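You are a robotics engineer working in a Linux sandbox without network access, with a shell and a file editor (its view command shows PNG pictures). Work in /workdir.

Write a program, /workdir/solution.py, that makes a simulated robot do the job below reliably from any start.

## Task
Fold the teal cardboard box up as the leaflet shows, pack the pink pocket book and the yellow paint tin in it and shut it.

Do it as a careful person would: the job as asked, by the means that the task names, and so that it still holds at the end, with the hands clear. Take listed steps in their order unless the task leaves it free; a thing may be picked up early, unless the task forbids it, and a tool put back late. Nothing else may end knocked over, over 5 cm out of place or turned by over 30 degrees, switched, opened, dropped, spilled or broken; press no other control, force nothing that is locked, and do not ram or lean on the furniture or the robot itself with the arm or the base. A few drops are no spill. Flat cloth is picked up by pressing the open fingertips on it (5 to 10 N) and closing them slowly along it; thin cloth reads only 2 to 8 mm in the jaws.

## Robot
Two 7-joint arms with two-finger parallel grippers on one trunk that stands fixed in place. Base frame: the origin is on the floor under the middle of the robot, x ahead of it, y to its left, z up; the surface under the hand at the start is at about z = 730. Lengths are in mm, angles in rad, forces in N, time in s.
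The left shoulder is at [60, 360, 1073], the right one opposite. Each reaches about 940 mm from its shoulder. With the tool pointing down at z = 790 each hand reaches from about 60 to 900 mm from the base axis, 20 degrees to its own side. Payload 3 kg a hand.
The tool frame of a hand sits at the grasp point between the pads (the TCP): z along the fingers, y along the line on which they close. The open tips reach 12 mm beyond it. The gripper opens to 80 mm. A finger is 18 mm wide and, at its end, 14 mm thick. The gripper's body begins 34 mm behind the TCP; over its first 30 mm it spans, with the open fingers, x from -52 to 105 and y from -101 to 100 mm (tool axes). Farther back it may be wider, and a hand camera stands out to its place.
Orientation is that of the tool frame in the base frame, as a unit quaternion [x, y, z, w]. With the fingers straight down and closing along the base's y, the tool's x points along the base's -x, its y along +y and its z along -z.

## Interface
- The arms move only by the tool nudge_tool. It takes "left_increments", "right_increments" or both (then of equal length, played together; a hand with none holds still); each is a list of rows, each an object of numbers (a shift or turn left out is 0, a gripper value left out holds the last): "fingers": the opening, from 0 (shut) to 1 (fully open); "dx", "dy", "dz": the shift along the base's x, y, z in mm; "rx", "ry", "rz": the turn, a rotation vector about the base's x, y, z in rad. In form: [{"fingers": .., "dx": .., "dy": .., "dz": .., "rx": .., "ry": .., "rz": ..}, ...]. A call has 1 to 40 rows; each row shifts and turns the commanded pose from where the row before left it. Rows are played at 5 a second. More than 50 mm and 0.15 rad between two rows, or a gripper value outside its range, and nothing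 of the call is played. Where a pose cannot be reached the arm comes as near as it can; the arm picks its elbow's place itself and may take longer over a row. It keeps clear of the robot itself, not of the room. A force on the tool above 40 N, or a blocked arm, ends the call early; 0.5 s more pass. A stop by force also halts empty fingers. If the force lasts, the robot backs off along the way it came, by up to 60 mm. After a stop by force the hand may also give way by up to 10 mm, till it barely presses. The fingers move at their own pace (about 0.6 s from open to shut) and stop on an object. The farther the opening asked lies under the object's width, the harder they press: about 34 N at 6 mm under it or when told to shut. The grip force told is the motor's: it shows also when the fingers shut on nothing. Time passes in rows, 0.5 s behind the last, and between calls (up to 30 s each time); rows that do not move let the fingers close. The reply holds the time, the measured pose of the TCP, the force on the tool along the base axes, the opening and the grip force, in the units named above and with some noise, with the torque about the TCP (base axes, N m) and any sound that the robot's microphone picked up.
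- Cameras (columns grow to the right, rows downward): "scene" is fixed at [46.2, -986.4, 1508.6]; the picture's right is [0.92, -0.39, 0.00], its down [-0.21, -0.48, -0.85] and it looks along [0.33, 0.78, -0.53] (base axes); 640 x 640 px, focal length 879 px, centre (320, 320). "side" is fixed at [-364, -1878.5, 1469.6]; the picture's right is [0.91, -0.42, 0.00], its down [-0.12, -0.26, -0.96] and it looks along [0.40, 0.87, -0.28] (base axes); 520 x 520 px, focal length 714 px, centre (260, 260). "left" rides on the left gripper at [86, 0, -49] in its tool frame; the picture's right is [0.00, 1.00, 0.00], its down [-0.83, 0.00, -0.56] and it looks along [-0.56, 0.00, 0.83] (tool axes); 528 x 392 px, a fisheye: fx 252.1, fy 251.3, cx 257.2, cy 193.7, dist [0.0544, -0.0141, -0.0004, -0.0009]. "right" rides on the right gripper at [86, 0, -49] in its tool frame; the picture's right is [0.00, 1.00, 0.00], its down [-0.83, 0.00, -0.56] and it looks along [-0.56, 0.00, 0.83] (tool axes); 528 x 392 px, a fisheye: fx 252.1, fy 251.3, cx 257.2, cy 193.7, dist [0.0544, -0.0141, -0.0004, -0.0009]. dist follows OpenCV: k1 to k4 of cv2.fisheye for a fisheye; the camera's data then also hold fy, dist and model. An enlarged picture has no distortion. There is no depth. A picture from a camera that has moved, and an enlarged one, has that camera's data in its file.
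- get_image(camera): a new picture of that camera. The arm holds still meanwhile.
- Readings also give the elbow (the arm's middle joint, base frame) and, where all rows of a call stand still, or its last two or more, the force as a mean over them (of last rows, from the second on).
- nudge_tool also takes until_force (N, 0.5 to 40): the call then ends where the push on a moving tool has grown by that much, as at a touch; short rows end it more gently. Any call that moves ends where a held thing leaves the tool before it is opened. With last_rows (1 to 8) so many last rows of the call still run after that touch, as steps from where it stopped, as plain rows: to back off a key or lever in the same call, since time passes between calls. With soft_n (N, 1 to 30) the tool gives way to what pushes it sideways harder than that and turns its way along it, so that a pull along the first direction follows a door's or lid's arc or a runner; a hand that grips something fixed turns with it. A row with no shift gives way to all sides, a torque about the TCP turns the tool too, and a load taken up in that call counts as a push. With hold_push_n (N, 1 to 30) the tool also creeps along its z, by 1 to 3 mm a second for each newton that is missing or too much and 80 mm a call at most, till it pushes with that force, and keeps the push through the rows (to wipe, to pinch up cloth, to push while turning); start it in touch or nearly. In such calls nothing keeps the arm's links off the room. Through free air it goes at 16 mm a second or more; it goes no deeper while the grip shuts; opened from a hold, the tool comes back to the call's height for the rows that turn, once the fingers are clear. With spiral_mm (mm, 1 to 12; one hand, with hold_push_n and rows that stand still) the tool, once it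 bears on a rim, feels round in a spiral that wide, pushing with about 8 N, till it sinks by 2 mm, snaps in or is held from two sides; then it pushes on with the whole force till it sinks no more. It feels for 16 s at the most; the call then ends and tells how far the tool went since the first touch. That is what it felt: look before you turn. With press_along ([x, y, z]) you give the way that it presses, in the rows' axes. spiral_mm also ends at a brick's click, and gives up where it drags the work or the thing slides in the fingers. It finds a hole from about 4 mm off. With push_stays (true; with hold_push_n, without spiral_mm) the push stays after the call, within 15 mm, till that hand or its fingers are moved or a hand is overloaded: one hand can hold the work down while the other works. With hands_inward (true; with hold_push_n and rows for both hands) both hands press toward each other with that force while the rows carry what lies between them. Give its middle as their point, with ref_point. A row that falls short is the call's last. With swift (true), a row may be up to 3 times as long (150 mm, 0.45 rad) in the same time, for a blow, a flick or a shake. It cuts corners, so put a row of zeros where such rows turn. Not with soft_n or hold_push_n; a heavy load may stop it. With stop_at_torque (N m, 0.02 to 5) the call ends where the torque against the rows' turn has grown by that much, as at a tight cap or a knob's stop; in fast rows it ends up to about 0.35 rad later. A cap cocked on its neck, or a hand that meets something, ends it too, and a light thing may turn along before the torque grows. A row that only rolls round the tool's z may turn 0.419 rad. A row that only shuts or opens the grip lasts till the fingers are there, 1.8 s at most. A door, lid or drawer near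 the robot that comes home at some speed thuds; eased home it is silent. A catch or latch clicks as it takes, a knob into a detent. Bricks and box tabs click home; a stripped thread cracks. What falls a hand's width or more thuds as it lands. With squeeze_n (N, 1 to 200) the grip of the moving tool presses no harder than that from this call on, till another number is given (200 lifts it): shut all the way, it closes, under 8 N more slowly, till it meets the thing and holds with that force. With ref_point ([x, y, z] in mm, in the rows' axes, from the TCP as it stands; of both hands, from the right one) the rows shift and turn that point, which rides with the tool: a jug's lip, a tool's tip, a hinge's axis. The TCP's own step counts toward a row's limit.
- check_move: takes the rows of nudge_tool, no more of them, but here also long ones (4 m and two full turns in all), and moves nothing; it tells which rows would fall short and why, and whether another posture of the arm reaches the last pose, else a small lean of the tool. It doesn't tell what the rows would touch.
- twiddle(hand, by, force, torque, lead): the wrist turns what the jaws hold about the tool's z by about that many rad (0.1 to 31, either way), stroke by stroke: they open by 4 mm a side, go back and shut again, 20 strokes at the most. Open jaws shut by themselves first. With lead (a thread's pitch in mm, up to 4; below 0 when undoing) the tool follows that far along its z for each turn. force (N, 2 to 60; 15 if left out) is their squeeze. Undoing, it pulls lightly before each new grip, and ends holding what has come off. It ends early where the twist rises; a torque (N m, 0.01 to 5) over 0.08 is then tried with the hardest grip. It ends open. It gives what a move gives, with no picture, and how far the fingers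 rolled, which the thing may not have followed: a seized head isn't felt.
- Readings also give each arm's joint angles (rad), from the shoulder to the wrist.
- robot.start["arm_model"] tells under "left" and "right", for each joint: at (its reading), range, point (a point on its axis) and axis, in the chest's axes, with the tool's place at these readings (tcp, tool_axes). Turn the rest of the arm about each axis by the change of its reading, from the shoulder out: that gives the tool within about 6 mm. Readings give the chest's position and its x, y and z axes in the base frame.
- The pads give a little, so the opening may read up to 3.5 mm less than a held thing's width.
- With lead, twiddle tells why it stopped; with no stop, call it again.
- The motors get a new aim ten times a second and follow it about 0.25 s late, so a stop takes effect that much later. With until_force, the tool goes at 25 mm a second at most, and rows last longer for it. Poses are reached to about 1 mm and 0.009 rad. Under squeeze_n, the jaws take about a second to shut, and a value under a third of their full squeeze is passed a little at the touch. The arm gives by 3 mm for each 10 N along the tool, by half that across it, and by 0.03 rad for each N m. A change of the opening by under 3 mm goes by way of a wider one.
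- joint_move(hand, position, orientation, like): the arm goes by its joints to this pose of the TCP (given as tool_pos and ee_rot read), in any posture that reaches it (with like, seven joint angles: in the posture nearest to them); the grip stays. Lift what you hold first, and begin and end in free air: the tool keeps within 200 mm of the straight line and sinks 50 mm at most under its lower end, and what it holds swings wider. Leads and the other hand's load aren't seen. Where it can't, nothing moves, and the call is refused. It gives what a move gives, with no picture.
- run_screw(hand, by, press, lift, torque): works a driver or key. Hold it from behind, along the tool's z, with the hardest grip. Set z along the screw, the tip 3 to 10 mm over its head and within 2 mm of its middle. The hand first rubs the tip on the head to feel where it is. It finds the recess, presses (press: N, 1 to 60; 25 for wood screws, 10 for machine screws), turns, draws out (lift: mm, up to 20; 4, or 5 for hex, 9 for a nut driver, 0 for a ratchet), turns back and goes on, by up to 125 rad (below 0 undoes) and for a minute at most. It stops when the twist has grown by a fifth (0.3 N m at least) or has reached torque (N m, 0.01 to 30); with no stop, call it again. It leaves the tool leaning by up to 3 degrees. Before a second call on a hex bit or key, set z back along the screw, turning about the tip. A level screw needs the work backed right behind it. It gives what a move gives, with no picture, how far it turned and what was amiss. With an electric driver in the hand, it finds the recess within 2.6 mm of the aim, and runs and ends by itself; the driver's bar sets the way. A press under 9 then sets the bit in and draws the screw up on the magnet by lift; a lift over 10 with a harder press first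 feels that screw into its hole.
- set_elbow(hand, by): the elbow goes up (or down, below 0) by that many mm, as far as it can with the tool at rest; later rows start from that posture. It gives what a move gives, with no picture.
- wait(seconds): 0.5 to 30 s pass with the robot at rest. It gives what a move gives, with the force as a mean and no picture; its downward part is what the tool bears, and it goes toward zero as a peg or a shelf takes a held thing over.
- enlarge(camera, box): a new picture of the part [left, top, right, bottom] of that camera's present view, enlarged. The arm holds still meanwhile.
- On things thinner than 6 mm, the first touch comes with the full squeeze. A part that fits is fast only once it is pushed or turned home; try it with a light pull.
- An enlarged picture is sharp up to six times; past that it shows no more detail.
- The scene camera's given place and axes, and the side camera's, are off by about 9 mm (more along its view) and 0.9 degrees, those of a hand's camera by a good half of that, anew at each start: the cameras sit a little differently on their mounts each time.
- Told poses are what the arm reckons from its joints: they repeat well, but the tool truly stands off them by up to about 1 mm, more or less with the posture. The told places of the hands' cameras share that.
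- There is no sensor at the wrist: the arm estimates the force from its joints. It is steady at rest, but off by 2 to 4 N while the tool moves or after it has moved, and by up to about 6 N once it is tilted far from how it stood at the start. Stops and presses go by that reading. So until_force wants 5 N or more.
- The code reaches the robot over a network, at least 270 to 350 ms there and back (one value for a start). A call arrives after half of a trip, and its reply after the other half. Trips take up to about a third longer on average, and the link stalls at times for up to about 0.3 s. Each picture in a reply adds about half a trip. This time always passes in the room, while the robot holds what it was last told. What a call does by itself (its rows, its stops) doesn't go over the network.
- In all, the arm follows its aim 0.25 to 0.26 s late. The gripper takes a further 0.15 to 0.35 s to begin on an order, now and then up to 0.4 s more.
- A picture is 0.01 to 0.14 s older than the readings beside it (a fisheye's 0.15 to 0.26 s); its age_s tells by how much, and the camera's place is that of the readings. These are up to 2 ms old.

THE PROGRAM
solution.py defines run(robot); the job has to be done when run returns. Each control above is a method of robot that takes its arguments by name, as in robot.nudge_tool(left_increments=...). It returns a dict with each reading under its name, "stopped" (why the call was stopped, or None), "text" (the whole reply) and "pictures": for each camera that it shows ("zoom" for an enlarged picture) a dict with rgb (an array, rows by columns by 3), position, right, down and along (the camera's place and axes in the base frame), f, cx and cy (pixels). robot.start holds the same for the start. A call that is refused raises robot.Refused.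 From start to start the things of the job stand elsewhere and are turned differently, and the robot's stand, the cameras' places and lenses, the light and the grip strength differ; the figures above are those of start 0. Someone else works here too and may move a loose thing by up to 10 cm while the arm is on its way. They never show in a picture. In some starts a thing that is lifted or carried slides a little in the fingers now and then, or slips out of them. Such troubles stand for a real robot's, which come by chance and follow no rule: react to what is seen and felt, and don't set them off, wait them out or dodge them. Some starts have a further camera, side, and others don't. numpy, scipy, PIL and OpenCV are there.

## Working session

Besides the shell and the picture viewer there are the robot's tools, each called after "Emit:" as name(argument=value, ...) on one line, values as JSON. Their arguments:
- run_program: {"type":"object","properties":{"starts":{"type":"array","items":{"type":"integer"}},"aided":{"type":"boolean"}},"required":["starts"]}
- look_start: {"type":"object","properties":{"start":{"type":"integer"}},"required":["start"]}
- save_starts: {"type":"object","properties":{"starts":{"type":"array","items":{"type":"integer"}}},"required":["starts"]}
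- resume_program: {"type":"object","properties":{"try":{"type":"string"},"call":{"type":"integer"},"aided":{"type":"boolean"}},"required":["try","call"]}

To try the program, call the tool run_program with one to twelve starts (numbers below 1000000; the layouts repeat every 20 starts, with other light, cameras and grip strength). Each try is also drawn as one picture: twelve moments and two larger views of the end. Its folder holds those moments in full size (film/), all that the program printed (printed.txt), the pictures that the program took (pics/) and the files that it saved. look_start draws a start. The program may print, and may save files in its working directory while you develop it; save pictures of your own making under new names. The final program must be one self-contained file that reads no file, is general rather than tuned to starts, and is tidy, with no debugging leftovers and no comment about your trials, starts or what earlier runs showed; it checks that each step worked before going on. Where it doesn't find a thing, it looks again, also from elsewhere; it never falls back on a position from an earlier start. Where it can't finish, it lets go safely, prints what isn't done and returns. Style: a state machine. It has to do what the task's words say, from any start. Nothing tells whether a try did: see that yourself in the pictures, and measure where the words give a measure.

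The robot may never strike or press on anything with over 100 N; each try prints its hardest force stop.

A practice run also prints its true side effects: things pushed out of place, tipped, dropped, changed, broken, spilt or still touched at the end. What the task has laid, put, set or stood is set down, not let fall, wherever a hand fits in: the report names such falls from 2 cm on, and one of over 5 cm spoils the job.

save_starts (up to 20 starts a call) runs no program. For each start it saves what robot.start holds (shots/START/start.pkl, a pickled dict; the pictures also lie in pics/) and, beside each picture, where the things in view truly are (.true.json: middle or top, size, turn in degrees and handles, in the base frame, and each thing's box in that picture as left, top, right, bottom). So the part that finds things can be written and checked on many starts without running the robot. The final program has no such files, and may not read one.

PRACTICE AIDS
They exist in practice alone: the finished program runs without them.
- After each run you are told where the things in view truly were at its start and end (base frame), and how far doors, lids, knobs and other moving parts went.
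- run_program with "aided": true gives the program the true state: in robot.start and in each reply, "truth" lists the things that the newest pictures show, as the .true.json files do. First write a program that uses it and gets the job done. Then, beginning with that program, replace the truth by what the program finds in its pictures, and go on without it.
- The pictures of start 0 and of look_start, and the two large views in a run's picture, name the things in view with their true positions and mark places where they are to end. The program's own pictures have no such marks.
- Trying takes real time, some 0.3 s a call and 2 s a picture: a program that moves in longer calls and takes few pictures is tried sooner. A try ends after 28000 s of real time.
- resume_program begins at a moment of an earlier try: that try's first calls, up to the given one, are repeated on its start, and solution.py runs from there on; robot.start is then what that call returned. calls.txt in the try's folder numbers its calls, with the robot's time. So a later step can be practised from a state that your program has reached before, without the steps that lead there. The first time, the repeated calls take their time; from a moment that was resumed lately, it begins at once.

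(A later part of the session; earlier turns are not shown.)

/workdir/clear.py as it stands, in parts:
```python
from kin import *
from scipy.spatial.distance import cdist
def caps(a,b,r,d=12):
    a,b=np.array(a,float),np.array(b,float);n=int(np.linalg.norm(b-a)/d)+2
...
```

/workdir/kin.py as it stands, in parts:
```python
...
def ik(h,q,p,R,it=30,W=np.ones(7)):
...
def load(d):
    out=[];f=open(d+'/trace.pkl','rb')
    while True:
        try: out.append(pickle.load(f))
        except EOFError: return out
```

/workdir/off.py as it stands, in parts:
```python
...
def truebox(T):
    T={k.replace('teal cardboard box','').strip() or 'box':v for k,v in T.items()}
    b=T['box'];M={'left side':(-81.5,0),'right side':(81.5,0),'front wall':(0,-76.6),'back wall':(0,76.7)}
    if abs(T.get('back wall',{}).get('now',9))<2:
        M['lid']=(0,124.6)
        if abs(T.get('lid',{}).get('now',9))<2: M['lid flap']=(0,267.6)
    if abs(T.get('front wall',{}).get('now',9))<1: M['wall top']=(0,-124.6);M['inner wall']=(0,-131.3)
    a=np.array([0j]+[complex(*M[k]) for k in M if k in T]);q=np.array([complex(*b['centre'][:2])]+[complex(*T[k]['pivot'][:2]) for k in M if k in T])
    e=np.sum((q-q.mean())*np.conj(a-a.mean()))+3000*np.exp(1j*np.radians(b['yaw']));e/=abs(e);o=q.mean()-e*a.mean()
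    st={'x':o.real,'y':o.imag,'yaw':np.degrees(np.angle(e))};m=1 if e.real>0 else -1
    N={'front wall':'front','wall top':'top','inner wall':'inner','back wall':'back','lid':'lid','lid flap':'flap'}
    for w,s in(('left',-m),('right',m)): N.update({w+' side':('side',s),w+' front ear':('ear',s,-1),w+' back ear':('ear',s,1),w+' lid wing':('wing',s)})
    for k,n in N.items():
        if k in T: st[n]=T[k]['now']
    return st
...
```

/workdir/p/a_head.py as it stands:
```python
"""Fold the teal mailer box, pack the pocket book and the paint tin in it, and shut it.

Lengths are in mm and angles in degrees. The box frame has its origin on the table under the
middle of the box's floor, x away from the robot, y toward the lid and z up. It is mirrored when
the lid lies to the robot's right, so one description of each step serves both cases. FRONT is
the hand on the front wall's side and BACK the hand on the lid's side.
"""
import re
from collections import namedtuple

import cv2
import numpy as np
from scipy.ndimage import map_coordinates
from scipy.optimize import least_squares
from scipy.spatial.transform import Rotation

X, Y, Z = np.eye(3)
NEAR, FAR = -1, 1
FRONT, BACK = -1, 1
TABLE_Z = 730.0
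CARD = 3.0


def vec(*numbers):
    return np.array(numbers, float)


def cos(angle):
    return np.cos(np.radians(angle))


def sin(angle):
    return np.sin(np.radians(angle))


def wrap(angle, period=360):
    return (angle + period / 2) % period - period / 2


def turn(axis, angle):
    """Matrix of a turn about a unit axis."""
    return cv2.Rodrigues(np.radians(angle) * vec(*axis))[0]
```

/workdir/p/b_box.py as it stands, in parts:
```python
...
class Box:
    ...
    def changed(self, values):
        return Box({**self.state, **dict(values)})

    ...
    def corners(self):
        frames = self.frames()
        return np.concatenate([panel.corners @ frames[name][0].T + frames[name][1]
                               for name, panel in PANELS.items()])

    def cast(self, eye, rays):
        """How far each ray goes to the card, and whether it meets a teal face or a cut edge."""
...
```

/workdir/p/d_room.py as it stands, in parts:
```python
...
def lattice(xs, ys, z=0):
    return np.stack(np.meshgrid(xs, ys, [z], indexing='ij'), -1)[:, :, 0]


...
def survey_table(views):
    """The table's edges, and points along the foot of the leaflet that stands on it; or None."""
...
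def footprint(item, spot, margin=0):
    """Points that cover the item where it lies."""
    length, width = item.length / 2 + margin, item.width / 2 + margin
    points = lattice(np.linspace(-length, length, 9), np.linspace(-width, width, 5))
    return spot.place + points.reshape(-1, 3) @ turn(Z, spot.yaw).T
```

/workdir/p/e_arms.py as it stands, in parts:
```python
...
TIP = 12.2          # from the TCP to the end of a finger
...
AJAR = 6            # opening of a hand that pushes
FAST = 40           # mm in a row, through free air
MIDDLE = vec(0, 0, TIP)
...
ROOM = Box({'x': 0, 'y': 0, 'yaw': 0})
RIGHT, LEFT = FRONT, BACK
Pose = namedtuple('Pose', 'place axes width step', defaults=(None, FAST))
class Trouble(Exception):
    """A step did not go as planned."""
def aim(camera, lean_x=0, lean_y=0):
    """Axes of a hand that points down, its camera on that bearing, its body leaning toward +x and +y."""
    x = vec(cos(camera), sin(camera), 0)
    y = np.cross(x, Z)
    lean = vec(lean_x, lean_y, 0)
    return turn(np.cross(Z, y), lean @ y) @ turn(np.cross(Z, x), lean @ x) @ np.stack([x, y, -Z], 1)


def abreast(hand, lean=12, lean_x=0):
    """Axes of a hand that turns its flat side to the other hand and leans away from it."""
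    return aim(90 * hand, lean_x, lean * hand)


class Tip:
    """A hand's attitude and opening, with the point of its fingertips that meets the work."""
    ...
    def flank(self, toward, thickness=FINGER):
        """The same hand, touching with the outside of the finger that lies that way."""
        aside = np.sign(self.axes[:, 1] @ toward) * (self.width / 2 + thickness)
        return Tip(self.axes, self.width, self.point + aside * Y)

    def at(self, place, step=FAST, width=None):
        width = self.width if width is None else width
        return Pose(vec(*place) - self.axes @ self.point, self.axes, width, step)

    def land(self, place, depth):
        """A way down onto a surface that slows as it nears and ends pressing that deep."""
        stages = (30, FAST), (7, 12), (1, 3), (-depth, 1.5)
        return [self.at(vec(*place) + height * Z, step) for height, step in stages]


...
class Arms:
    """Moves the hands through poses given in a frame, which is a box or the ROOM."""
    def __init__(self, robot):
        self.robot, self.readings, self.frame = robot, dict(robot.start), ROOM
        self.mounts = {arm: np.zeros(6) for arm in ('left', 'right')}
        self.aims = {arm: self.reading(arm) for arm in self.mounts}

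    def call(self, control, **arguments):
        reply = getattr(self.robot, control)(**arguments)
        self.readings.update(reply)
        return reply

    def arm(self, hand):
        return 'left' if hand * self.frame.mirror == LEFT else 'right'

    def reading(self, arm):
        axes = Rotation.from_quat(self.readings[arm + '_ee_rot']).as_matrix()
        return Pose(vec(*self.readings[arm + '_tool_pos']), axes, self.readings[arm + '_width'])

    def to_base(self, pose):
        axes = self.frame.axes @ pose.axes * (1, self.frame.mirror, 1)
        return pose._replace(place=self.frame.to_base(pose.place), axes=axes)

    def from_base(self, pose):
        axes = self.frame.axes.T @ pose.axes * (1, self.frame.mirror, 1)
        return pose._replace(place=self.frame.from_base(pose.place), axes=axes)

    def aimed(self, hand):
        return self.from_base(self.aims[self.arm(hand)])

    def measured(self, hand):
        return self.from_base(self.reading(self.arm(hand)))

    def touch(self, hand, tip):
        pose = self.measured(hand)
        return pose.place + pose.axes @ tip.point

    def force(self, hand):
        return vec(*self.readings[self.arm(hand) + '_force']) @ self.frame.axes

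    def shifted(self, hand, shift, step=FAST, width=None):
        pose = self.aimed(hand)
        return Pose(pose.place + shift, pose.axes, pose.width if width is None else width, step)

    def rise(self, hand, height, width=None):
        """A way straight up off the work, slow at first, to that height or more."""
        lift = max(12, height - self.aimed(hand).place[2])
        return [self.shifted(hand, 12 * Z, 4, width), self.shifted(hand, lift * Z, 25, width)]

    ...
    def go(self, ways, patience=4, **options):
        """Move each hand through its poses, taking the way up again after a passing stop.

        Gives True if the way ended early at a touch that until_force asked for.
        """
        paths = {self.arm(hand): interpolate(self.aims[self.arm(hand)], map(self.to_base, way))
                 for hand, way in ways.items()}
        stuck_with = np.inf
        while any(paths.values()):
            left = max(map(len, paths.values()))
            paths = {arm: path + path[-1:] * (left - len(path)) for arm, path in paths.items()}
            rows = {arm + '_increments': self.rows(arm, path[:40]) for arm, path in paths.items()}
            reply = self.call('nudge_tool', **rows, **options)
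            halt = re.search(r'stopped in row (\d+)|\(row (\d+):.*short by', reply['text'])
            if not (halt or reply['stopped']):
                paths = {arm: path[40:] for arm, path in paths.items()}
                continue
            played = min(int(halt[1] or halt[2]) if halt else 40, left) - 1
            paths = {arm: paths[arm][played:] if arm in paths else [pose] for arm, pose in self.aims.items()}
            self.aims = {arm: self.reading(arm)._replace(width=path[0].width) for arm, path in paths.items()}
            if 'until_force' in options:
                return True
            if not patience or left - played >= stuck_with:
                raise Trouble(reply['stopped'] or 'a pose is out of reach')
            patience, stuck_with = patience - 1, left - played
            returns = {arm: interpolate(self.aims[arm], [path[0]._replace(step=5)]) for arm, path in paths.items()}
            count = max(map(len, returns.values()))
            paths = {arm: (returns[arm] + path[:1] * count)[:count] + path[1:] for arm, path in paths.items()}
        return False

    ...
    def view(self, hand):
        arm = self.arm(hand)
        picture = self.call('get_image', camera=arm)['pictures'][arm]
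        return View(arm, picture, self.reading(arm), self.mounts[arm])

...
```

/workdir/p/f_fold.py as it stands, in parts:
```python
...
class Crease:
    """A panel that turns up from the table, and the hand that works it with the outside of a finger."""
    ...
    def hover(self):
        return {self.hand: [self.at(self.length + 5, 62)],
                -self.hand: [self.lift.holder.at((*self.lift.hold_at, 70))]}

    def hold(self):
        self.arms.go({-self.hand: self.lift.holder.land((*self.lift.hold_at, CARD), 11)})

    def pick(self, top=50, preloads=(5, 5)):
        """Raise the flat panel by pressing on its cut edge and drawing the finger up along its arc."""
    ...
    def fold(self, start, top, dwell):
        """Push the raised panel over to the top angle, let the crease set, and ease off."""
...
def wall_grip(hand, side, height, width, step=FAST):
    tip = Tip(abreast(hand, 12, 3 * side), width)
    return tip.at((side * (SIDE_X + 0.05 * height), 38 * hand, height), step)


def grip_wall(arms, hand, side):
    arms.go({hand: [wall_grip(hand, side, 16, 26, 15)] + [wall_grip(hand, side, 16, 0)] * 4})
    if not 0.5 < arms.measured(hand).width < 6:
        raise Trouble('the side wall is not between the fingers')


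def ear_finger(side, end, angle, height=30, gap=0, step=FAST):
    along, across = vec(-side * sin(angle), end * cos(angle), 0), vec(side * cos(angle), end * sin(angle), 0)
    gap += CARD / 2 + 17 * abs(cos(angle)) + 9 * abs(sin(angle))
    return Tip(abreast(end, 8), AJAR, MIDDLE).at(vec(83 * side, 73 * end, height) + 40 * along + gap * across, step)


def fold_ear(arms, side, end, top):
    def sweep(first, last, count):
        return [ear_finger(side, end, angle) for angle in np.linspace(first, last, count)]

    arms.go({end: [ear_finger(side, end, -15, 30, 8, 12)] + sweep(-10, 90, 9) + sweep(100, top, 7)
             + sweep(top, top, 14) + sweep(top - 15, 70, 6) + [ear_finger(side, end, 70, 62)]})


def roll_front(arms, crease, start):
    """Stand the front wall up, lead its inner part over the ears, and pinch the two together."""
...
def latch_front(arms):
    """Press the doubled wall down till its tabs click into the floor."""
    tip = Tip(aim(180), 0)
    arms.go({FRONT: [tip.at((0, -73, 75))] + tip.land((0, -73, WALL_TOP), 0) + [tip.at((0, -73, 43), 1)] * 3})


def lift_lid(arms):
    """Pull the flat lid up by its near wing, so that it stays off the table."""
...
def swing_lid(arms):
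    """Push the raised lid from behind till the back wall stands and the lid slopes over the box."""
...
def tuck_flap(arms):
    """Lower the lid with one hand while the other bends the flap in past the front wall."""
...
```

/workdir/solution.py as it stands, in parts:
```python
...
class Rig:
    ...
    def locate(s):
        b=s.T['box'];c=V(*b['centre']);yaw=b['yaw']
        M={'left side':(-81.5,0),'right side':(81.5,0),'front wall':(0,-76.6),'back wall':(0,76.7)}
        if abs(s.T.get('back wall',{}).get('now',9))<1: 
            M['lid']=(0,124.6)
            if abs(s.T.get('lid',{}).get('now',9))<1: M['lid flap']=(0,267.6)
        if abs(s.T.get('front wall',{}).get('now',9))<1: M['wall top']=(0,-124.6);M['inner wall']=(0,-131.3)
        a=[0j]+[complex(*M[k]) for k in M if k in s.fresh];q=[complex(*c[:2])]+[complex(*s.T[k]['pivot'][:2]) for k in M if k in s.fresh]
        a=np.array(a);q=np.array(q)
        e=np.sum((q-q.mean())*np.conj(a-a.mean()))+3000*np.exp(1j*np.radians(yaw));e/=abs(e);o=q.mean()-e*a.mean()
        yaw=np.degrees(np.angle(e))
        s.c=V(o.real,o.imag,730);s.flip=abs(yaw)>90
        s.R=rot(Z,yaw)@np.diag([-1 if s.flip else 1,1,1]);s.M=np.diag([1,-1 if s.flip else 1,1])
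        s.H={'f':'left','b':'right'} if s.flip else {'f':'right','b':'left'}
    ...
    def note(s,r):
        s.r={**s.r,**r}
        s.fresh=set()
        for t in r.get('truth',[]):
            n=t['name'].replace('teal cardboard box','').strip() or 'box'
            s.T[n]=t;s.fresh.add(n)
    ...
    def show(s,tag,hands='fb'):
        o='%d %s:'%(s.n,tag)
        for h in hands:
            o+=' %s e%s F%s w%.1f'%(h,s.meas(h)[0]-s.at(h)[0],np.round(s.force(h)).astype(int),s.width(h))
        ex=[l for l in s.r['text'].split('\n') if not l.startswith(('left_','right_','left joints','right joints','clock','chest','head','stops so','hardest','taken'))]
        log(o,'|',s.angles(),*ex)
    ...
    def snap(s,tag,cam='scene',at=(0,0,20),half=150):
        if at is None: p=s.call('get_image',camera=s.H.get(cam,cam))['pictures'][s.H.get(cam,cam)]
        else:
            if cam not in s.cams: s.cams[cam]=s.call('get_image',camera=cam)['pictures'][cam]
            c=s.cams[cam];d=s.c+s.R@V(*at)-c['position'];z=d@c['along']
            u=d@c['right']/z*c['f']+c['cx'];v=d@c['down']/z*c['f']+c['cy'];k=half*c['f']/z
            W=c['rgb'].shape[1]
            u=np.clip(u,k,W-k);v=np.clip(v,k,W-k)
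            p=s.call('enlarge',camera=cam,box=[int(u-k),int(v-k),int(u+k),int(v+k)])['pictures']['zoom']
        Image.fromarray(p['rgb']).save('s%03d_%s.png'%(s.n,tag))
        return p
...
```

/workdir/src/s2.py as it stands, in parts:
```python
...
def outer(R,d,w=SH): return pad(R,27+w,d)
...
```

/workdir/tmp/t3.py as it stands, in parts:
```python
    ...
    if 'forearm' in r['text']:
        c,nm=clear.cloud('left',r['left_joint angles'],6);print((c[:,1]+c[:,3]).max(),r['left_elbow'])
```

```bash
cd /workdir && cat > p/g_pack.py <<'E'


# ---------------------------------------------------------------- moving things about

GRIP_HEIGHT = 8         # of the fingertips over an item's underside
CARRY_HEIGHT = 64       # of an item's underside, over the walls
HAND_REACH = 105        # from the TCP to the ends of the gripper's body
SLOTS = {BOOK: -31, TIN: 42}        # where each item lies in the box, along y
LANDINGS = {BOOK: -12, TIN: 42}     # where it is set down, with room for the fingers
WORK_AREAS = (((-180, -140), (180, 275)), ((-85, -190), (85, 317)),
              ((-80, -282), (-32, 0)), ((-54, 0), (-6, 358)))


def work_pose(box, table):
    """The box as it is to lie: square to the robot, clear of the table's edges and of the leaflet."""
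    y = table.right + (245 if box.mirror > 0 else 340)
    beyond = table.leaflet[np.abs((table.leaflet[:, 1] - y) * box.mirror - 100) < 100, 0]
    x = min(np.clip(470, table.near + 160, table.near + 200), beyond.min(initial=np.inf) - 225)
    return box.changed({'x': max(x, table.near + 148), 'y': y, 'yaw': box['yaw'] - wrap(box['yaw'], 180)})


def distance(box, other):
    return np.linalg.norm(box.corners() - other.corners(), axis=1).max()


def dragging(pose, pivot, shift, angle):
    """The way of a hand that moves with a thing, which shifts and turns about its pivot."""
    count = 1 + int(max(np.linalg.norm(shift) / 7, abs(angle) / 2.5))
    return [pose._replace(place=pivot + share * shift + turn(Z, share * angle) @ (pose.place - pivot),
                          axes=turn(Z, share * angle) @ pose.axes, step=FAST)
            for share in [*np.linspace(0, 1, count + 1), 1]]


def in_the_way(item, spot, box):
    points = box.from_base(footprint(item, spot))[:, :2]
    return any(np.all((points > low) & (points < high), 1).any() for low, high in WORK_AREAS)


def in_box(spot, box):
    return np.all(np.abs(box.from_base(spot.place)[:2]) < 65)


def slot(item, box):
    return Spot(box.to_base(vec(0, SLOTS[item], CARD)), box['yaw'], True)


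def in_slot(item, spot, box):
    x, y, _ = box.from_base(footprint(item, spot)).T
    return spot.whole and np.abs(x).max() < 69 and np.abs(y - SLOTS[item]).max() < item.width / 2 + 5


def gap(points, others):
    return cdist(points[:, :2], others[:, :2]).min(initial=np.inf)


def graspable(item, spot, box, table, neighbour, spare=0):
    """Whether the hand has room to take the item; neighbour covers the other item."""
    across = turn(Z, spot.yaw)[:, 1]
    fingers = spot.place + np.outer((item.width / 2 + vec(8, 22, 8, 22)) * (1, 1, -1, -1), across)
    above = spot.place + 1000 * Z
    return (spot.place[1] < table.left - HAND_REACH - spare
            and gap(spot.place[None], table.leaflet) > 80 + spare
            and gap(fingers, neighbour) > 13 + spare
            and box.cast(above, (fingers - above) / 1000)[0].min() > 993)


def free_spot(item, spot, box, table, neighbour):
    """The nearest place on the table to which the item can slide, to lie handy and out of the way."""
    shifts = lattice(np.arange(-200, 201, 10), np.arange(-200, 201, 10)).reshape(-1, 3)
    covered = footprint(item, spot)
    room = min(10, gap(covered, neighbour))
    for shift in sorted(shifts, key=np.linalg.norm):
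        goal = spot._replace(place=spot.place + shift)
        if (goal.place[0] > table.near + 70 and graspable(item, goal, box, table, neighbour, 12)
                and not in_the_way(item._replace(length=item.length + 20, width=item.width + 20), goal, box)
                and all(gap(covered + share * shift, neighbour) >= room for share in np.linspace(0.2, 1, 5))):
            return goal
    raise Trouble(f'there is no free place for the {item.name}')


def bearing(place, yaw):
    """The bearing of the left hand's camera along that line which its wrist can take there."""
    least = 100 + np.degrees(np.arctan2(place[1] - 360, place[0] - 60))
    return least + (yaw - least) % 180


def holds(arms, hand, item):
    return abs(arms.measured(hand).width - item.width + 1) < 6


def set_down(arms, hand, item, tip, place):
    """Lower the held item till it stands on something, and let go of it."""
    place = vec(*place) + GRIP_HEIGHT * Z
    arms.go({hand: [tip.at(place + 12 * Z, 5), tip.at(place - 4 * Z, 2)]}, until_force=7)
    if holds(arms, hand, item) and arms.touch(hand, tip)[2] > place[2] + 13:
        raise Trouble(f'the {item.name} met something on its way down')
    arms.go({hand: [arms.shifted(hand, 0, width=item.width + 6)] * 4 + arms.rise(hand, 80, item.width + 6)})
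E
cat > p/h_job.py <<'E'


# ---------------------------------------------------------------- the job

class State(Enum):
    SURVEY = 'find the box'
    INSPECT = 'see how far the box is folded'
    PLACE = 'lay the box square'
    SIDE = 'fold a side wall up'
    EAR = 'fold an ear in'
    ROLL = 'fold the front wall over the ears'
    LATCH = 'press the tabs of the front wall home'
    WING = 'fold a wing of the lid up'
    FLAP = 'fold the flap of the lid up'
    FIND = 'pack'
    SLIDE = 'slide'
    CARRY = 'carry'
    SHUT = 'shut the lid'
    DONE = 'done'


Step = namedtuple('Step', 'state subject', defaults=((),))
ATTEMPTS = {State.SURVEY: 8, State.INSPECT: 60, State.FIND: 25, State.SLIDE: 12, State.CARRY: 8, State.PLACE: 8}
FRONT_WALL, LID = ('front', 'top', 'inner'), ('back', 'lid')


def describe(step):
    return ' the '.join([step.state.value] + [part.name for part in step.subject if isinstance(part, Item)])


class Job:
    """The state machine. Each state does one step and names the next; INSPECT and FIND check the work."""

    def __init__(self, robot):
        self.arms = Arms(robot)
        self.box = self.table = None
        self.outcomes = [{}]        # how the last step may have left the folds, the hoped-for way first
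        self.tops = {}              # how far each panel was last pushed over
        self.spots, self.packed = {}, set()
        self.attempts = Counter()

    def run(self, step=Step(State.SURVEY)):
        while step.state is not State.DONE:
            self.attempts[step] += 1
            if self.attempts[step] > ATTEMPTS.get(step.state, 5):
                return self.give_up(step)
            try:
                step = getattr(self, step.state.name.lower())(*step.subject) or Step(State.INSPECT)
            except (Trouble, self.arms.robot.Refused) as trouble:
                print(f'Could not {describe(step)}: {trouble}. Looking again.')
                step = Step(State.INSPECT if self.box and step.state is not State.INSPECT else State.SURVEY)
        print('The box is folded, packed and shut.')

    def give_up(self, step):
        with suppress(Trouble, self.arms.robot.Refused):
            self.let_go(120)
        steps = [step] + ([rest for rest, done in self.checklist() if not done] if self.box else [])
        print('Not done:', '; '.join(dict.fromkeys(map(describe, steps))) + '.')

    # ---- looking and deciding

    def let_go(self, height=75):
        """Open hands that pinch, and lift both off the work."""
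        arms = self.arms
        widths = {hand: arms.aimed(hand).width or min(80, arms.measured(hand).width + 22) for hand in (FRONT, BACK)}
        arms.go({hand: [arms.shifted(hand, 0, width=width)] * 4
                 for hand, width in widths.items() if not arms.aimed(hand).width})
        arms.go({hand: arms.rise(hand, height) for hand in widths if arms.aimed(hand).place[2] < height - 5})

    def stand(self, poses):
        """Bring the hands through free air to these poses, turning each wrist the way its range allows."""
        self.let_go(self.headroom() + 25)
        ways = {}
        for hand, pose in poses.items():
            bearings = [wrap(hand * np.degrees(np.arctan2(axes[1, 0], axes[0, 0])) - 140) + 140
                        for axes in (self.arms.aimed(hand).axes, pose.axes)]
            ways[hand] = [pose._replace(axes=aim(hand * angle)) for angle in (bearings[0], np.mean(bearings))] + [pose]
        self.arms.go(ways)

    def headroom(self):
        """How high the box may stand."""
        if self.box and any('back' in outcome for outcome in self.outcomes):
            return 235
        return self.box.corners()[:, 2].max(initial=TABLE_Z + WALL_TOP) - TABLE_Z if self.box else WALL_TOP

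    def overlook(self, box):
        """Pictures of the box from above its two ends."""
        self.arms.frame = box.changed({'yaw': box['yaw'] - wrap(box['yaw'], 180),
                                       'y': max(box['y'], work_pose(box, self.table)['y'] - 15)})
        height = max(170, self.headroom() + 35)
        self.stand({hand: Pose(vec(0, 50 + 160 * hand, height), abreast(hand, 0), 80) for hand in (FRONT, BACK)})
        return self.arms.views()

    def survey(self):
        arms = self.arms
        arms.frame = ROOM
        x = 330 + 90 * ((self.attempts[Step(State.SURVEY)] - 1) % 2)
        self.stand({hand: Pose(vec(x, 190 * hand, 350), aim(180, 12), 80) for hand in (RIGHT, LEFT)})
        views = arms.views()
        if self.box:
            yaws = self.box['yaw'] + np.arange(-60, 61, 3)
            found = [search_box(views, self.box.changed(outcome), yaws) for outcome in (self.outcomes[0], {})]
        else:
            found = [search_box(views, ROOM, range(-180, 180, 3))]
            self.table = survey_table(views)
        if not (any(found) and self.table):
            raise Trouble('it is not in view')
        box = max((fit_box(views, box, POSE_DOUBT) for box in found if box), key=lambda fit: fit[1])[0]
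        self.box = box if self.box else self.calibrate(box, views)
        for item in (BOOK, TIN):
            spots = [spot for view in views if (spot := locate(view, item, self.table))]
            self.spots[item] = max(spots, key=lambda spot: spot.whole, default=None)

    def calibrate(self, box, views):
        """Find how the cameras sit on the hands, from pictures of the flat blank taken far and near."""
        arms = self.arms
        views += self.overlook(box)
        x = min(0, self.table.leaflet[:, 0].min(initial=np.inf) - 120 - box['x'])
        arms.go({hand: [Pose(vec(x - 10 + 30 * hand, 90 * hand, 110), abreast(hand), 80)] for hand in (FRONT, BACK)})
        views += arms.views()
        mounts = dict(arms.mounts)
        box, share = fit_box(views, box, POSE_DOUBT, mounts, (16, 12, 7, 4, 2))
        if share < 0.7:
            raise Trouble('the pictures of it do not agree')
        arms.mounts, self.table = mounts, survey_table(views[:4]) or self.table
        return box

    def inspect(self):
        views = self.overlook(self.box)
        moved = {name for outcome in self.outcomes for name in outcome}
        doubt = {**POSE_DOUBT, **{name: 10 if name in moved else 2 for name in PANELS
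                                  if name in moved or self.box[name]}}
        box = fit_box(views, self.box.changed(self.outcomes[0]), doubt, reaches=(18, 10, 5))[0]
        box = likeliest(views, [box] + [box.changed(outcome) for outcome in self.outcomes[1:]])
        box, share = fit_box(views, box, doubt, reaches=(6, 3, 2))
        if share < 0.5:
            raise Trouble('it is not where it was')
        self.box = self.arms.frame = box
        self.outcomes = [{}]
        if box['back'] < 15:
            self.packed = {item for item in self.packed
                           if any((spot := locate(view, item, self.table)) and in_box(spot, box) for view in views)}
        return next((step for step, done in self.checklist() if not done), Step(State.DONE))

    def folds(self):
        """The folding steps in their order, each with whether the box shows it done."""
        box = self.box
        rolled = sum(box[name] for name in FRONT_WALL) > 245
        yield Step(State.SIDE, (NEAR,)), rolled or box['side', NEAR] > 30
        for side in (FAR, NEAR):
            yield Step(State.SIDE, (side,)), rolled or box['side', side] > 79
        for side, end in (FAR, FRONT), (FAR, BACK), (NEAR, BACK), (NEAR, FRONT):
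            yield Step(State.EAR, (side, end)), (rolled and end == FRONT) or box['ear', side, end] > 78
        yield Step(State.ROLL), rolled
        yield Step(State.LATCH), rolled and (self.arms.clicks > 1 or self.attempts[Step(State.LATCH)] > 1)
        for side in (NEAR, FAR):
            yield Step(State.WING, (side,)), box['back'] > 15 or box['wing', side] > 90.5
        yield Step(State.FLAP), box['back'] > 15 or box['flap'] > 70

    def folded(self):
        return all(done for _, done in self.folds())

    def checklist(self):
        box, goal = self.box, work_pose(self.box, self.table)
        if not self.folded():
            for item, spot in self.spots.items():
                yield Step(State.FIND, (item,)), not (spot and in_the_way(item, spot, goal))
            yield Step(State.PLACE), distance(box, goal) < (20 if box['side', NEAR] > 10 else 9)
        yield from self.folds()
        for item in (BOOK, TIN):
            yield Step(State.FIND, (item,)), item in self.packed
        yield Step(State.SHUT), box['back'] > 80 and box['back'] + box['lid'] > 175

    def approach(self, ways):
        """Bring the hands over the box, and make sure that it has not been moved meanwhile."""
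        self.arms.go(ways)
        box, share = fit_box(self.arms.views(), self.box, POSE_DOUBT, reaches=(8, 4))
        if share < 0.2 or distance(box, self.box) > 5:
            raise Trouble('the box has moved')

    def expect(self, names, hoped, others):
        self.outcomes = [dict(zip(names, np.atleast_1d(angles))) for angles in [hoped, *others]]

    def top(self, panel, usual, rest):
        """How far to push a panel over for it to rest at that angle; farther if it fell short before."""
        short = rest - self.box[panel]
        again = panel in self.tops and short < 20
        self.tops[panel] = min(self.tops[panel] + short / SPRING_BACK, usual + 8) if again else usual
        self.expect([panel], rest, range(0, 106, 6))
        return self.tops[panel]

    # ---- folding

    def place(self):
        box, goal = self.box, work_pose(self.box, self.table)
        ys = {FRONT: 160, BACK: 250} if box['side', NEAR] > 10 else {FRONT: -60, BACK: 115}
        tips = {hand: Tip(abreast(hand, 10), AJAR) for hand in ys}
        self.approach({hand: [tips[hand].at((0, y, 90))] for hand, y in ys.items()})
        self.arms.go({hand: tips[hand].land((0, y, CARD), 3.5) for hand, y in ys.items()})
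        shift, angle = box.from_base(goal.origin), box.mirror * (goal['yaw'] - box['yaw'])
        self.arms.go({hand: dragging(self.arms.aimed(hand), 0, shift, angle) for hand in ys})
        self.box = goal

    def crease(self, panel, **manner):
        """Hold the box down, and raise the panel if it lies flat. Gives its crease and its angle."""
        crease = Crease(self.arms, panel)
        self.approach(crease.hover())
        crease.hold()
        if self.box[panel] > 15:
            return crease, self.box[panel]
        self.expect([panel], 0, range(6, 50, 6))
        if not crease.pick(**manner) and panel != 'front':
            raise Trouble('the finger slid off its edge')
        return crease, 24

    def side(self, side):
        panel = 'side', side
        if self.box['side', -side] > 65:
            crease, start = Crease(self.arms, panel), self.box[panel]
            self.approach({**crease.hover(), -crease.hand: [wall_grip(-crease.hand, -side, 62, 26)]})
            grip_wall(self.arms, -crease.hand, -side)
            self.arms.go({-crease.hand: [self.arms.shifted(-crease.hand, -4 * Z, 2)]})
        else:
            crease, start = self.crease(panel)
        if self.box['side', -side] < 15:
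            self.expect([panel], 48, range(0, 70, 6))
            crease.fold(start, 96, 0)
        else:
            crease.fold(start, self.top(panel, 152, 85), 10)

    def ear(self, side, end):
        self.approach({end: [ear_finger(side, end, -15, 62, 8)], -end: [wall_grip(-end, side, 62, 26)]})
        grip_wall(self.arms, -end, side)
        fold_ear(self.arms, side, end, self.top(('ear', side, end), 155, 86))

    def roll(self):
        crease, start = self.crease('front', top=45, preloads=(3.5, 6))
        self.expect(FRONT_WALL, (90, 90, 90), [(angle, 0, 0) for angle in range(0, 70, 4)]
                    + [(angle, curl, curl) for angle in range(45, 90, 6) for curl in range(15, 90, 10)])
        roll_front(self.arms, crease, 14)

    def latch(self):
        self.approach({FRONT: [Tip(aim(180), 0).at((0, -73, 90))]})
        self.expect(FRONT_WALL, (90, 90, 90), [(angle, curl, curl) for angle in (50, 65, 80) for curl in (45, 60, 75)])
        latch_front(self.arms)

    def wing(self, side):
        crease, start = self.crease(('wing', side))
        crease.fold(start, self.top(('wing', side), 163, 94), 6)

    def flap(self):
        crease, start = self.crease('flap')
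        crease.tip = Tip(aim(180, -6, 6), AJAR).flank(-Y)
        crease.fold(start, self.top('flap', 135, 78), 6)

    def shut(self):
        arms, brace = self.arms, Tip(abreast(FRONT, 18), 78, MIDDLE)
        self.approach({FRONT: [brace.at((-96, -80, 85))]})
        arms.go({FRONT: brace.land((-96, -75.2, WALL_TOP + 1), 7)})
        self.expect(LID, (89, 91), [(back, lid) for back in range(0, 91, 4) for lid in (0, 45)]
                    + [(back, lid) for back in (55, 70, 88) for lid in range(30, 91, 3)])
        if self.box['back'] < 15:
            lift_lid(arms)
        swing_lid(arms)
        tuck_flap(arms)

    # ---- packing

    def neighbour(self, item):
        """Points that cover the other item."""
        other = TIN if item is BOOK else BOOK
        return footprint(other, self.spots[other]) if self.spots[other] else np.empty((0, 3))

    def sight(self, item):
        """Look for the item with the left hand's camera, noting the other item too if it shows."""
        view = self.arms.view(LEFT)
        for thing in (BOOK, TIN):
            spot = locate(view, thing, self.table)
            if spot and np.isfinite(self.box.cast(spot.place + 10 * Z, -Z[None])[0]):
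                spot = locate(view, thing, self.table, CARD)
            if thing is item or spot and spot.whole:
                self.spots[thing] = spot
        return self.spots[item]

    def search(self, item):
        """Look down from over the place where the item was last seen, then from over the rest of the table."""
        arms, table = self.arms, self.table
        arms.frame = ROOM
        self.stand({RIGHT: Pose(vec(420, table.right + 100, 420), abreast(RIGHT, 0), 80)})
        places = [vec(table.near + x, y) for y in (table.left, 150, -50) for x in (140, 320)]
        spot = self.spots[item]
        for attempt in range(9):
            x, y = spot.place[:2] + (20 * attempt, 0) if spot and attempt < 3 else places.pop(0) if places else (450, 0)
            place = vec(x, min(y, table.left - HAND_REACH - 20), self.headroom() + 130)
            self.stand({LEFT: Pose(place, aim(180), 80)})
            spot = self.sight(item)
            if spot and spot.whole:
                return spot
        raise Trouble('it is not in view')

    def find(self, item):
        spot = self.search(item)
        if not self.folded():
            return in_the_way(item, spot, work_pose(self.box, self.table)) and Step(State.SLIDE, (item,))
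        if in_slot(item, spot, self.box):
            self.packed.add(item)
            return TIN not in self.packed and Step(State.FIND, (TIN,))
        handy = not in_box(spot, self.box) and graspable(item, spot, self.box, self.table, self.neighbour(item))
        return Step(State.CARRY if handy else State.SLIDE, (item,))

    def close_in(self, item, tip):
        """Hover over the item and measure it from there. Gives None if it has been moved meanwhile."""
        before = self.spots[item]
        self.stand({LEFT: tip.at(ROOM.from_base(before.place) + 95 * Z, width=80)})
        spot = self.sight(item)
        stayed = spot and spot.whole and np.linalg.norm(spot.place - before.place) < 8
        return spot if stayed and abs(wrap(spot.yaw - before.yaw, 180)) < 5 else None

    def slide(self, item):
        arms, box, spot = self.arms, self.box, self.spots[item]
        if spot.place[1] > self.table.left - HAND_REACH:
            tip = Tip(aim(270), 10)
            self.stand({LEFT: arms.aimed(LEFT)._replace(axes=tip.axes)})
        else:
            tip = Tip(aim(bearing(spot.place, spot.yaw + 90)), 44)
        if spot := self.close_in(item, tip):
            if in_box(spot, box) and self.folded():
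                goal = slot(item, box)
            else:
                goal = free_spot(item, spot, work_pose(box, self.table), self.table, self.neighbour(item))
            place = ROOM.from_base(spot.place)
            arms.go({LEFT: tip.land(place + item.height * Z, 3.5)})
            self.spots[item] = goal
            arms.go({LEFT: dragging(arms.aimed(LEFT), place, goal.place - spot.place, wrap(goal.yaw - spot.yaw, 180))})
            if spot.place[1] > self.table.left - HAND_REACH:
                self.let_go()
        return Step(State.FIND, (item,))

    def carry(self, item):
        arms, spot = self.arms, self.spots[item]
        tip = Tip(aim(bearing(spot.place, spot.yaw)), 0)
        if spot := self.close_in(item, tip):
            place, opening = ROOM.from_base(spot.place), item.width + 16
            grip, lifted = place + GRIP_HEIGHT * Z, vec(*place[:2], CARRY_HEIGHT + GRIP_HEIGHT)
            arms.go({LEFT: [tip.at(grip + 25 * Z, 25, opening), tip.at(grip, 6, opening)] + [tip.at(grip)] * 4})
            if not holds(arms, LEFT, item):
                raise Trouble('it is not between the fingers')
            arms.go({LEFT: [tip.at(lifted, 12)]})
            try:
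                self.stow(item)
            except Trouble:
                if holds(arms, LEFT, item):
                    arms.go({LEFT: arms.rise(LEFT, lifted[2] + TIP) + [tip.at(lifted, 25)]})
                    set_down(arms, LEFT, item, tip, place)
                raise
        return Step(State.FIND, (item,))

    def stow(self, item):
        tip = Tip(aim(180 + wrap(self.box['yaw'], 180)), 0)
        landing = ROOM.from_base(self.box.to_base(vec(0, LANDINGS[item], CARD)))
        self.approach({LEFT: [tip.at((*landing[:2], CARRY_HEIGHT + GRIP_HEIGHT), 25)]})
        if not holds(self.arms, LEFT, item):
            raise Trouble('it slipped out of the fingers')
        set_down(self.arms, LEFT, item, tip, landing)
        self.spots[item] = slot(item, self.box)


def run(robot):
    Job(robot).run()
E
python3 - <<'E'
s=open('p/a_head.py').read()
s=s.replace("from collections import namedtuple\n","from collections import Counter, namedtuple\nfrom contextlib import suppress\nfrom enum import Enum\n").replace("from scipy.spatial.transform","from scipy.spatial.distance import cdist\nfrom scipy.spatial.transform")
open('p/a_head.py','w').write(s)
s=open('p/e_arms.py').read()
s=s.replace("        self.aims = {arm: self.reading(arm) for arm in self.mounts}\n\n    def call","        self.aims = {arm: self.reading(arm) for arm in self.mounts}\n        self.clicks = 0\n\n    def call").replace("        self.readings.update(reply)\n","        self.readings.update(reply)\n        self.clicks += reply['text'].count('click')\n")
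open('p/e_arms.py','w').write(s)
E
cat > dev.py <<'E'


# ================================================================ development harness
import pickle,base64,time,traceback,builtins
np.set_printoptions(precision=1,suppress=True,linewidth=220)
LOG=open('log.txt','w');TRACE=open('trace.pkl','wb');STATES=open('states.pkl','wb')
def log(*a): builtins.print(*a,file=LOG,flush=True)
def print(*a): log('!!',*a)
def short(n): return n[:2] if isinstance(n,str) else n[0][0]+''.join('NF'[(n[1]+1)//2])+(''.join('fb'[(n[2]+1)//2]) if len(n)>2 else '')
def truebox(T):
    T={k.replace('teal cardboard box','').strip() or 'box':v for k,v in T.items()}
    if 'box' not in T: return None
    b=T['box'];M={'left side':(-81.5,0),'right side':(81.5,0),'front wall':(0,-76.6),'back wall':(0,76.7)}
    if abs(T.get('back wall',{}).get('now',9))<2:
        M['lid']=(0,124.6)
        if abs(T.get('lid',{}).get('now',9))<2: M['lid flap']=(0,267.6)
    if abs(T.get('front wall',{}).get('now',9))<1: M['wall top']=(0,-124.6);M['inner wall']=(0,-131.3)
    a=np.array([0j]+[complex(*M[k]) for k in M if k in T]);q=np.array([complex(*b['centre'][:2])]+[complex(*T[k]['pivot'][:2]) for k in M if k in T])
    e=np.sum((q-q.mean())*np.conj(a-a.mean()))+3000*np.exp(1j*np.radians(b['yaw']));e/=abs(e);o=q.mean()-e*a.mean()
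    st={'x':o.real,'y':o.imag,'yaw':np.degrees(np.angle(e))};m=1 if e.real>0 else -1
    N={'front wall':'front','wall top':'top','inner wall':'inner','back wall':'back','lid':'lid','lid flap':'flap'}
    for w,s in(('left',-m),('right',m)): N.update({w+' side':('side',s),w+' front ear':('ear',s,-1),w+' back ear':('ear',s,1),w+' lid wing':('wing',s)})
    for k,n in N.items():
        if k in T: st[n]=T[k]['now']
    st['tilt']=b['tilt'];st['z']=b['centre'][2]-731
    return st
class Halt(BaseException): pass
class Spy:
    def __init__(s,robot):
        s.robot=robot;s.start=robot.start;s.Refused=robot.Refused;s.n=N0;s.T={};s.tb={};s.shown={};s.job=None;s.note(robot.start)
    def note(s,r):
        T={t['name']:t for t in r.get('truth',[])};s.T.update(T);s.tb.update(truebox(T) or {})
    def __getattr__(s,name):
        def call(**k):
            r=getattr(s.robot,name)(**k);s.n+=1;s.note(r);A=s.job.arms
            pickle.dump((name,k,{**{a:b for a,b in r.items() if a!='pictures'},'n':s.n}),TRACE);TRACE.flush()
            if name in('nudge_tool','wait','set_elbow','joint_move'):
                A.readings.update(r);o='  %d'%s.n
                for h in(FRONT,BACK):
                    if A.arm(h)+'_increments' in k or np.abs(A.force(h)).max()>5:
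                        o+=' %s%s e%s F%s w%.0f'%('fb'[h>0],np.round(A.measured(h).place).astype(int),A.measured(h).place-A.aimed(h).place,np.round(A.force(h)).astype(int),A.measured(h).width)
                ch={n:v for n,v in s.tb.items() if abs(v-s.shown.get(n,0))>.9};s.shown.update(ch)
                ex=[l for l in r['text'].split('\n') if not l.startswith(('left_','right_','left joints','right joints','clock','chest','head','stops so','hardest','taken'))]
                log(re.sub(r'\[ +','[',re.sub(r'(?<=\S)  +',' ',o)),'|',*['%s=%.0f'%(short(n),v) for n,v in ch.items()],*['## '+l[:170] for l in ex if l])
            return r
        return call
def plain(o):
    if isinstance(o,Item): return ('@item',o.name)
    if isinstance(o,State): return ('@state',o.name)
    if isinstance(o,Box): return ('@box',o.state)
    if isinstance(o,tuple) and hasattr(o,'_fields'): return ('@nt',type(o).__name__,tuple(map(plain,o)))
    if isinstance(o,dict): return type(o)({plain(k):plain(v) for k,v in o.items()})
    if isinstance(o,(list,tuple,set)): return type(o)(map(plain,o))
    return o
def unplain(o):
    if isinstance(o,tuple) and o and isinstance(o[0],str) and o[0][0]=='@':
        return {'@item':lambda:BOOK if o[1]==BOOK.name else TIN,'@state':lambda:State[o[1]],'@box':lambda:Box(o[1]),'@nt':lambda:globals()[o[1]](*map(unplain,o[2]))}[o[0]]()
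    if isinstance(o,dict): return type(o)({unplain(k):unplain(v) for k,v in o.items()})
    if isinstance(o,(list,tuple,set)): return type(o)(map(unplain,o))
    return o
_fit=fit_box
def fit_box(views,box,doubt,*a,**k):
    t=time.process_time();b,share=_fit(views,box,doubt,*a,**k)
    log('    fit %d share %.2f moved %.1f (%.1fs)'%(len(doubt),share,distance(b,box),time.process_time()-t));return b,share
def snap(job,tag,cam='scene',at=(0,0,20),half=150):
    from PIL import Image
    A=job.arms;c=A.call('get_image',camera=cam)['pictures'][cam];d=job.box.to_base(vec(*at))-c['position'];z=d@c['along']
    k=half*c['f']/z;W=c['rgb'].shape[1];u=np.clip(d@c['right']/z*c['f']+c['cx'],k,W-k);v=np.clip(d@c['down']/z*c['f']+c['cy'],k,W-k)
    Image.fromarray(A.call('enlarge',camera=cam,box=[int(u-k),int(v-k),int(u+k),int(v+k)])['pictures']['zoom']['rgb']).save('s%03d_%s.png'%(A.robot.n,tag))
def run(robot):
    global JOB
    spy=Spy(robot);step=Step(State.SURVEY)
    if SAVED:
        step,J,A=unplain(pickle.loads(base64.b64decode(SAVED)));spy.start={**A['readings'],**robot.start}
    JOB=job=spy.job=Job(spy)
    if SAVED: vars(job).update(J);vars(job.arms).update(A);job.attempts[step]-=1
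    def wrapped(state):
        f=getattr(job,state.name.lower())
        def g(*a):
            A={k:v for k,v in vars(job.arms).items() if k!='robot'};A['readings']={k:v for k,v in A['readings'].items() if k not in('pictures','truth')}
            pickle.dump((spy.n,plain((Step(state,a),{k:v for k,v in vars(job).items() if k!='arms' and not callable(v)},A))),STATES);STATES.flush()
            log('== %d t=%.0f %s %s'%(spy.n,job.arms.readings['clock'],state.name,[getattr(x,'name',x) for x in a] or ''))
            if state.name in UNTIL or (state.name not in('INSPECT','FIND') and job.attempts[Step(state,a)]>LIMIT+(state.name in('SIDE','SLIDE','PLACE'))): raise Halt
            r=f(*a);b=job.box
            if state.name in('INSPECT','SURVEY'):
                T=spy.tb
                log('   seen',*['%s=%.1f'%(short(n),v)+('(%+.1f)'%wrap(v-T[n]) if n in T and abs(wrap(v-T[n]))>(.6 if n in('x','y','yaw') else 1.5) else '') for n,v in b.state.items() if v or abs(T.get(n,0))>2],'elb',np.round(vec(*job.arms.readings['left_elbow'])[1]),np.round(vec(*job.arms.readings['right_elbow'])[1]))
                if state.name=='SURVEY': log('   table',job.table[:3],'foot',job.table.leaflet[:,0].min(initial=999),'goal',work_pose(b,job.table).origin,[(s and (s.place[:2],round(s.yaw),s.whole)) for s in job.spots.values()])
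            if state.name=='FIND':
                s=job.spots[a[0]];t=spy.T.get({BOOK:'pink ',TIN:'yellow '}[a[0]]+a[0].name)
                log('   spot',s.place,'in box',b.from_base(s.place),'yaw %.1f'%wrap(s.yaw-b['yaw'],180),t and ('err',s.place[:2]-t['centre'][:2],round(wrap(s.yaw-t['yaw'],180),1),t['tilt']))
            return r
        setattr(job,state.name.lower(),g)
    for state in State:
        if state is not State.DONE: wrapped(state)
    try:
        if 'experiment' in globals(): experiment(job)
        else: job.run(step)
    except Halt: log('halted')
    except Exception: log(traceback.format_exc())
E
cat > build.py <<'E'
"""build.py [final] [from=RUN:CALL] [until=STATE,..] [limit=n] [x=file]"""
import sys,glob,pickle,base64
o=dict(a.split('=') if '=' in a else (a,1) for a in sys.argv[1:])
s=''.join(open(f).read() for f in sorted(glob.glob('/workdir/p/*.py')))
if 'final' not in o:
    saved=None;n=0
    if 'from' in o:
        d,n=o['from'].split(':');n=int(n);f=open(glob.glob('/workdir/runs/%s*'%d if '_' not in d else '/workdir/runs/'+d)[0]+'/states.pkl','rb')
        try:
            while True:
                k,st=pickle.load(f)
                if k==n: saved=base64.b64encode(pickle.dumps(st)).decode()
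        except EOFError: pass
        assert saved
    s+='\nSAVED=%r\nN0=%d\nUNTIL=%r\nLIMIT=%s\n'%(saved,n,o.get('until','').split(','),o.get('limit',9))+open('/workdir/dev.py').read()
    if 'x' in o: s+=open('/workdir/src/%s.py'%o['x']).read()
open('/workdir/solution.py','w').write(s);compile(s,'solution.py','exec')
E
cat > mock.py <<'E'
"""dry run of the job with ideal perception: Python errors, reach and arm gaps. mock.py x0 mirror [gap]"""
import sys,os,pickle,glob,numpy as np
sys.path.insert(0,'/workdir')
import kin,clear
from scipy.spatial.transform import Rotation as Rot
for f in sorted(glob.glob('/workdir/p/*.py')): exec(compile(open(f).read(),f,'exec'))
x0,mir=float(sys.argv[1]),int(sys.argv[2]);GAP=float(sys.argv[3]) if len(sys.argv)>3 else 12
st=pickle.load(open('/workdir/shots/16/start.pkl','rb'))
class R:
    class Refused(Exception): pass
    def __init__(s): s.start=st;s.s={k:v for k,v in st.items() if k!='pictures'};s.s.update(text='',stopped=None);s.t=0;s.n=0;s.out=[]
    def nudge_tool(s,**k):
        n=max(len(k.get(h+'_increments',[])) for h in('left','right'));best=(999,);s.n+=1;bad=set()
        for i in range(n):
            for h in('left','right'):
                if h+'_increments' not in k: continue
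                w=k[h+'_increments'][i];d=[w[a] for a in('dx','dy','dz')];r=[w[a] for a in('rx','ry','rz')]
                assert np.linalg.norm(d)<50 and np.linalg.norm(r)<.15
                s.s[h+'_tool_pos']=np.array(s.s[h+'_tool_pos'])+d
                Q=Rot.from_rotvec(r)*Rot.from_quat(s.s[h+'_ee_rot']);s.s[h+'_ee_rot']=Q.as_quat()
                s.s[h+'_width']=80*w['fingers'] or s.shut
                s.s[h+'_joint angles'],e=kin.ik(h,s.s[h+'_joint angles'],s.s[h+'_tool_pos'],Q.as_matrix())
                if e>2e-3: bad.add(h)
            if i%3==2 or i==n-1: best=min(best,clear.gap(s.s['left_joint angles'],s.s['left_width'],s.s['right_joint angles'],s.s['right_width'])+(i+1,n))
        if bad: s.out.append('c%d %s unreachable'%(s.n,bad))
        if best[0]<GAP: s.out.append('c%d %.0f %s/%s @%d/%d'%(s.n,*best))
        s.t+=.9+.2*n
        return dict(s.s)
    def wait(s,seconds): s.t+=seconds;return dict(s.s)
r=R();job=Job(r);r.shut=3
job.box=Box({'x':x0+30,'y':0,'yaw':20 if mir>0 else 160});job.table=Table(x0-160,-310,542,np.array([[x0+225.,y,730] for y in range(-150,200,10)]))
job.spots={BOOK:Spot(vec(x0-20,465,730),-47,True),TIN:Spot(vec(x0+110,350,730),100,True)}
Arms.view=lambda s,h:None
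def fit_box(views,box,*a,**k): return box,1
def likeliest(v,b): return b[0]
def locate(v,item,*a): return job.spots[item]
def search_box(v,b,y): return b
_p=Crease.pick;Crease.pick=lambda s,**k:_p(s,**k) or True
def wrapped(state):
    f=getattr(job,state.name.lower())
    def g(*a):
        r.n=0;r.out=[];r.shut=a[0].width if state.name=='CARRY' else 3
        if state.name=='LATCH': job.arms.clicks=2
        o=f(*a)
        if r.out: print(state.name,[getattr(x,'name',x) for x in a],'; '.join(r.out))
        return o
    setattr(job,state.name.lower(),g)
for state in State:
    if state is not State.DONE: wrapped(state)
job.run();print('%.0f s'%r.t,sum(job.attempts.values()),'steps')
E
python3 build.py && (python3 mock.py 470 1 & python3 mock.py 340 1 > tmp/m2.txt; wait; echo; cat tmp/m2.txt) 2>&1 | tail -40
```

```text
ROLL [] c8 6 body/body @19/19; c9 4 body/body @3/9
WING [-1] c2 -3 wrist/bulge @13/13; c3 6 wrist/bulge @3/7; c4 3 wrist/bulge @8/8; c5 -7 wrist/bulge @13/13; c6 -2 wrist/bulge @3/5; c7 -30 bulge/fore @26/26; c8 -25 bulge/fore @3/9
INSPECT [] c1 -12 wrist/bulge @3/6
WING [1] c1 -9 wrist/bulge @9/9; c2 5 wrist/bulge @3/13; c3 -8 wrist/bulge @7/7; c4 -11 wrist/bulge @8/8; c5 -10 wrist/bulge @3/13; c6 -7 wrist/bulge @3/5; c7 -27 bulge/bulge @26/26; c8 -14 bulge/bulge @3/9
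INSPECT [] c1 -9 wrist/bulge @6/6; c2 -14 bulge/fore @3/11
FLAP [] c1 5 bulge/bulge @6/13; c5 10 wrist/bulge @13/13; c7 -0 body/body @23/23; c8 5 body/block @3/9
The box is folded, packed and shut.
525 s 39 steps

PLACE [] c2 -32 bulge/bulge @6/9; c3 -40 bulge/bulge @9/13
INSPECT [] c1 -34 bulge/bulge @3/6
SIDE [-1] c1 10 bulge/wrist @6/6; c2 -21 bulge/pilot @13/13; c3 -14 fore/fore @7/7; c4 -21 fore/fore @8/8; c5 -21 fore/fore @3/13; c6 -12 fore/fore @3/5; c7 -39 bulge/wrist @17/17; c8 -27 bulge/wrist @3/10
INSPECT [] c1 -17 bulge/pilot @3/6
SIDE [1] c1 3 bulge/wrist @7/7; c2 -31 fore/fore @13/13; c3 -37 fore/fore @7/7; c4 -45 fore/fore @8/8; c5 -57 fore/fore @13/13; c6 -49 fore/fore @3/5; c7 -80 l6/bulge @25/25; c8 -74 l6/bulge @3/9
INSPECT [] c1 -49 fore/fore @3/6
SIDE [-1] c4 -19 fore/fore @21/21; c5 -3 bulge/wrist @3/9
EAR [1, 1] c3 -53 wrist/bulge @21/40
INSPECT [] c1 -2 wrist/bulge @3/4; c2 2 wrist/bulge @3/5
EAR [-1, -1] c1 {'right'} unreachable; c1 10 block/block @6/6; c3 {'right'} unreachable; c3 -31 wrist/bulge @21/40
ROLL [] c1 {'right'} unreachable; c3 {'right'} unreachable; c4 {'right'} unreachable; c5 {'right'} unreachable; c6 {'right'} unreachable; c7 {'right'} unreachable; c8 -31 wrist/bulge @18/19; c9 -32 wrist/bulge @6/9; c10 -3 pilot/bulge @7/7; c11 -5 pilot/bulge @2/2; c12 2 pilot/bulge @2/2; c13 10 pilot/bulge @2/2
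INSPECT [] c3 {'right'} unreachable
LATCH [] c1 {'right'} unreachable
INSPECT [] c3 {'right'} unreachable
WING [-1] c1 {'left', 'right'} unreachable; c2 {'right'} unreachable
INSPECT [] c1 {'right'} unreachable; c2 {'right', 'left'} unreachable
WING [1] c1 {'right'} unreachable; c1 -4 body/body @9/9; c2 {'left'} unreachable; c2 -2 body/body @9/13; c3 {'right'} unreachable; c3 4 body/body @3/7; c4 {'right'} unreachable; c4 10 body/body @3/8; c5 {'right'} unreachable; c6 {'right'} unreachable; c6 7 body/body @5/5; c7 {'right'} unreachable; c7 -2 block/body @15/26; c8 {'right'} unreachable; c8 -1 block/body @6/9
INSPECT [] c1 {'right'} unreachable; c1 9 body/body @6/6; c2 {'right'} unreachable; c2 8 pilot/l6 @3/11
FLAP [] c1 {'right'} unreachable; c1 9 bulge/l6 @13/13; c2 {'right'} unreachable; c3 -20 bulge/l6 @7/7; c4 -20 bulge/l6 @3/8; c5 -18 bulge/l6 @3/13; c6 -16 bulge/l6 @5/5; c7 -30 bulge/l6 @6/23; c8 -16 bulge/l6 @6/9
INSPECT [] c1 {'right'} unreachable; c1 -11 bulge/l6 @6/6; c2 {'right'} unreachable
FIND ['pocket book'] c1 {'right'} unreachable; c2 {'left'} unreachable
FIND ['pocket book'] c1 {'right'} unreachable; c2 {'left'} unreachable
CARRY ['pocket book'] c1 {'left'} unreachable; c3 {'left'} unreachable; c4 {'left'} unreachable
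FIND ['pocket book'] c1 {'right'} unreachable
FIND ['paint tin'] c1 {'right'} unreachable
FIND ['paint tin'] c1 {'right'} unreachable
INSPECT [] c1 {'right'} unreachable
SHUT [] c4 {'left'} unreachable; c4 5 wrist/l6 @15/29; c13 -1 wrist/l6 @9/9; c14 -3 wrist/l6 @6/8
INSPECT [] c1 {'right'} unreachable; c2 {'right'} unreachable
The box is folded, packed and shut.
525 s 39 steps
```

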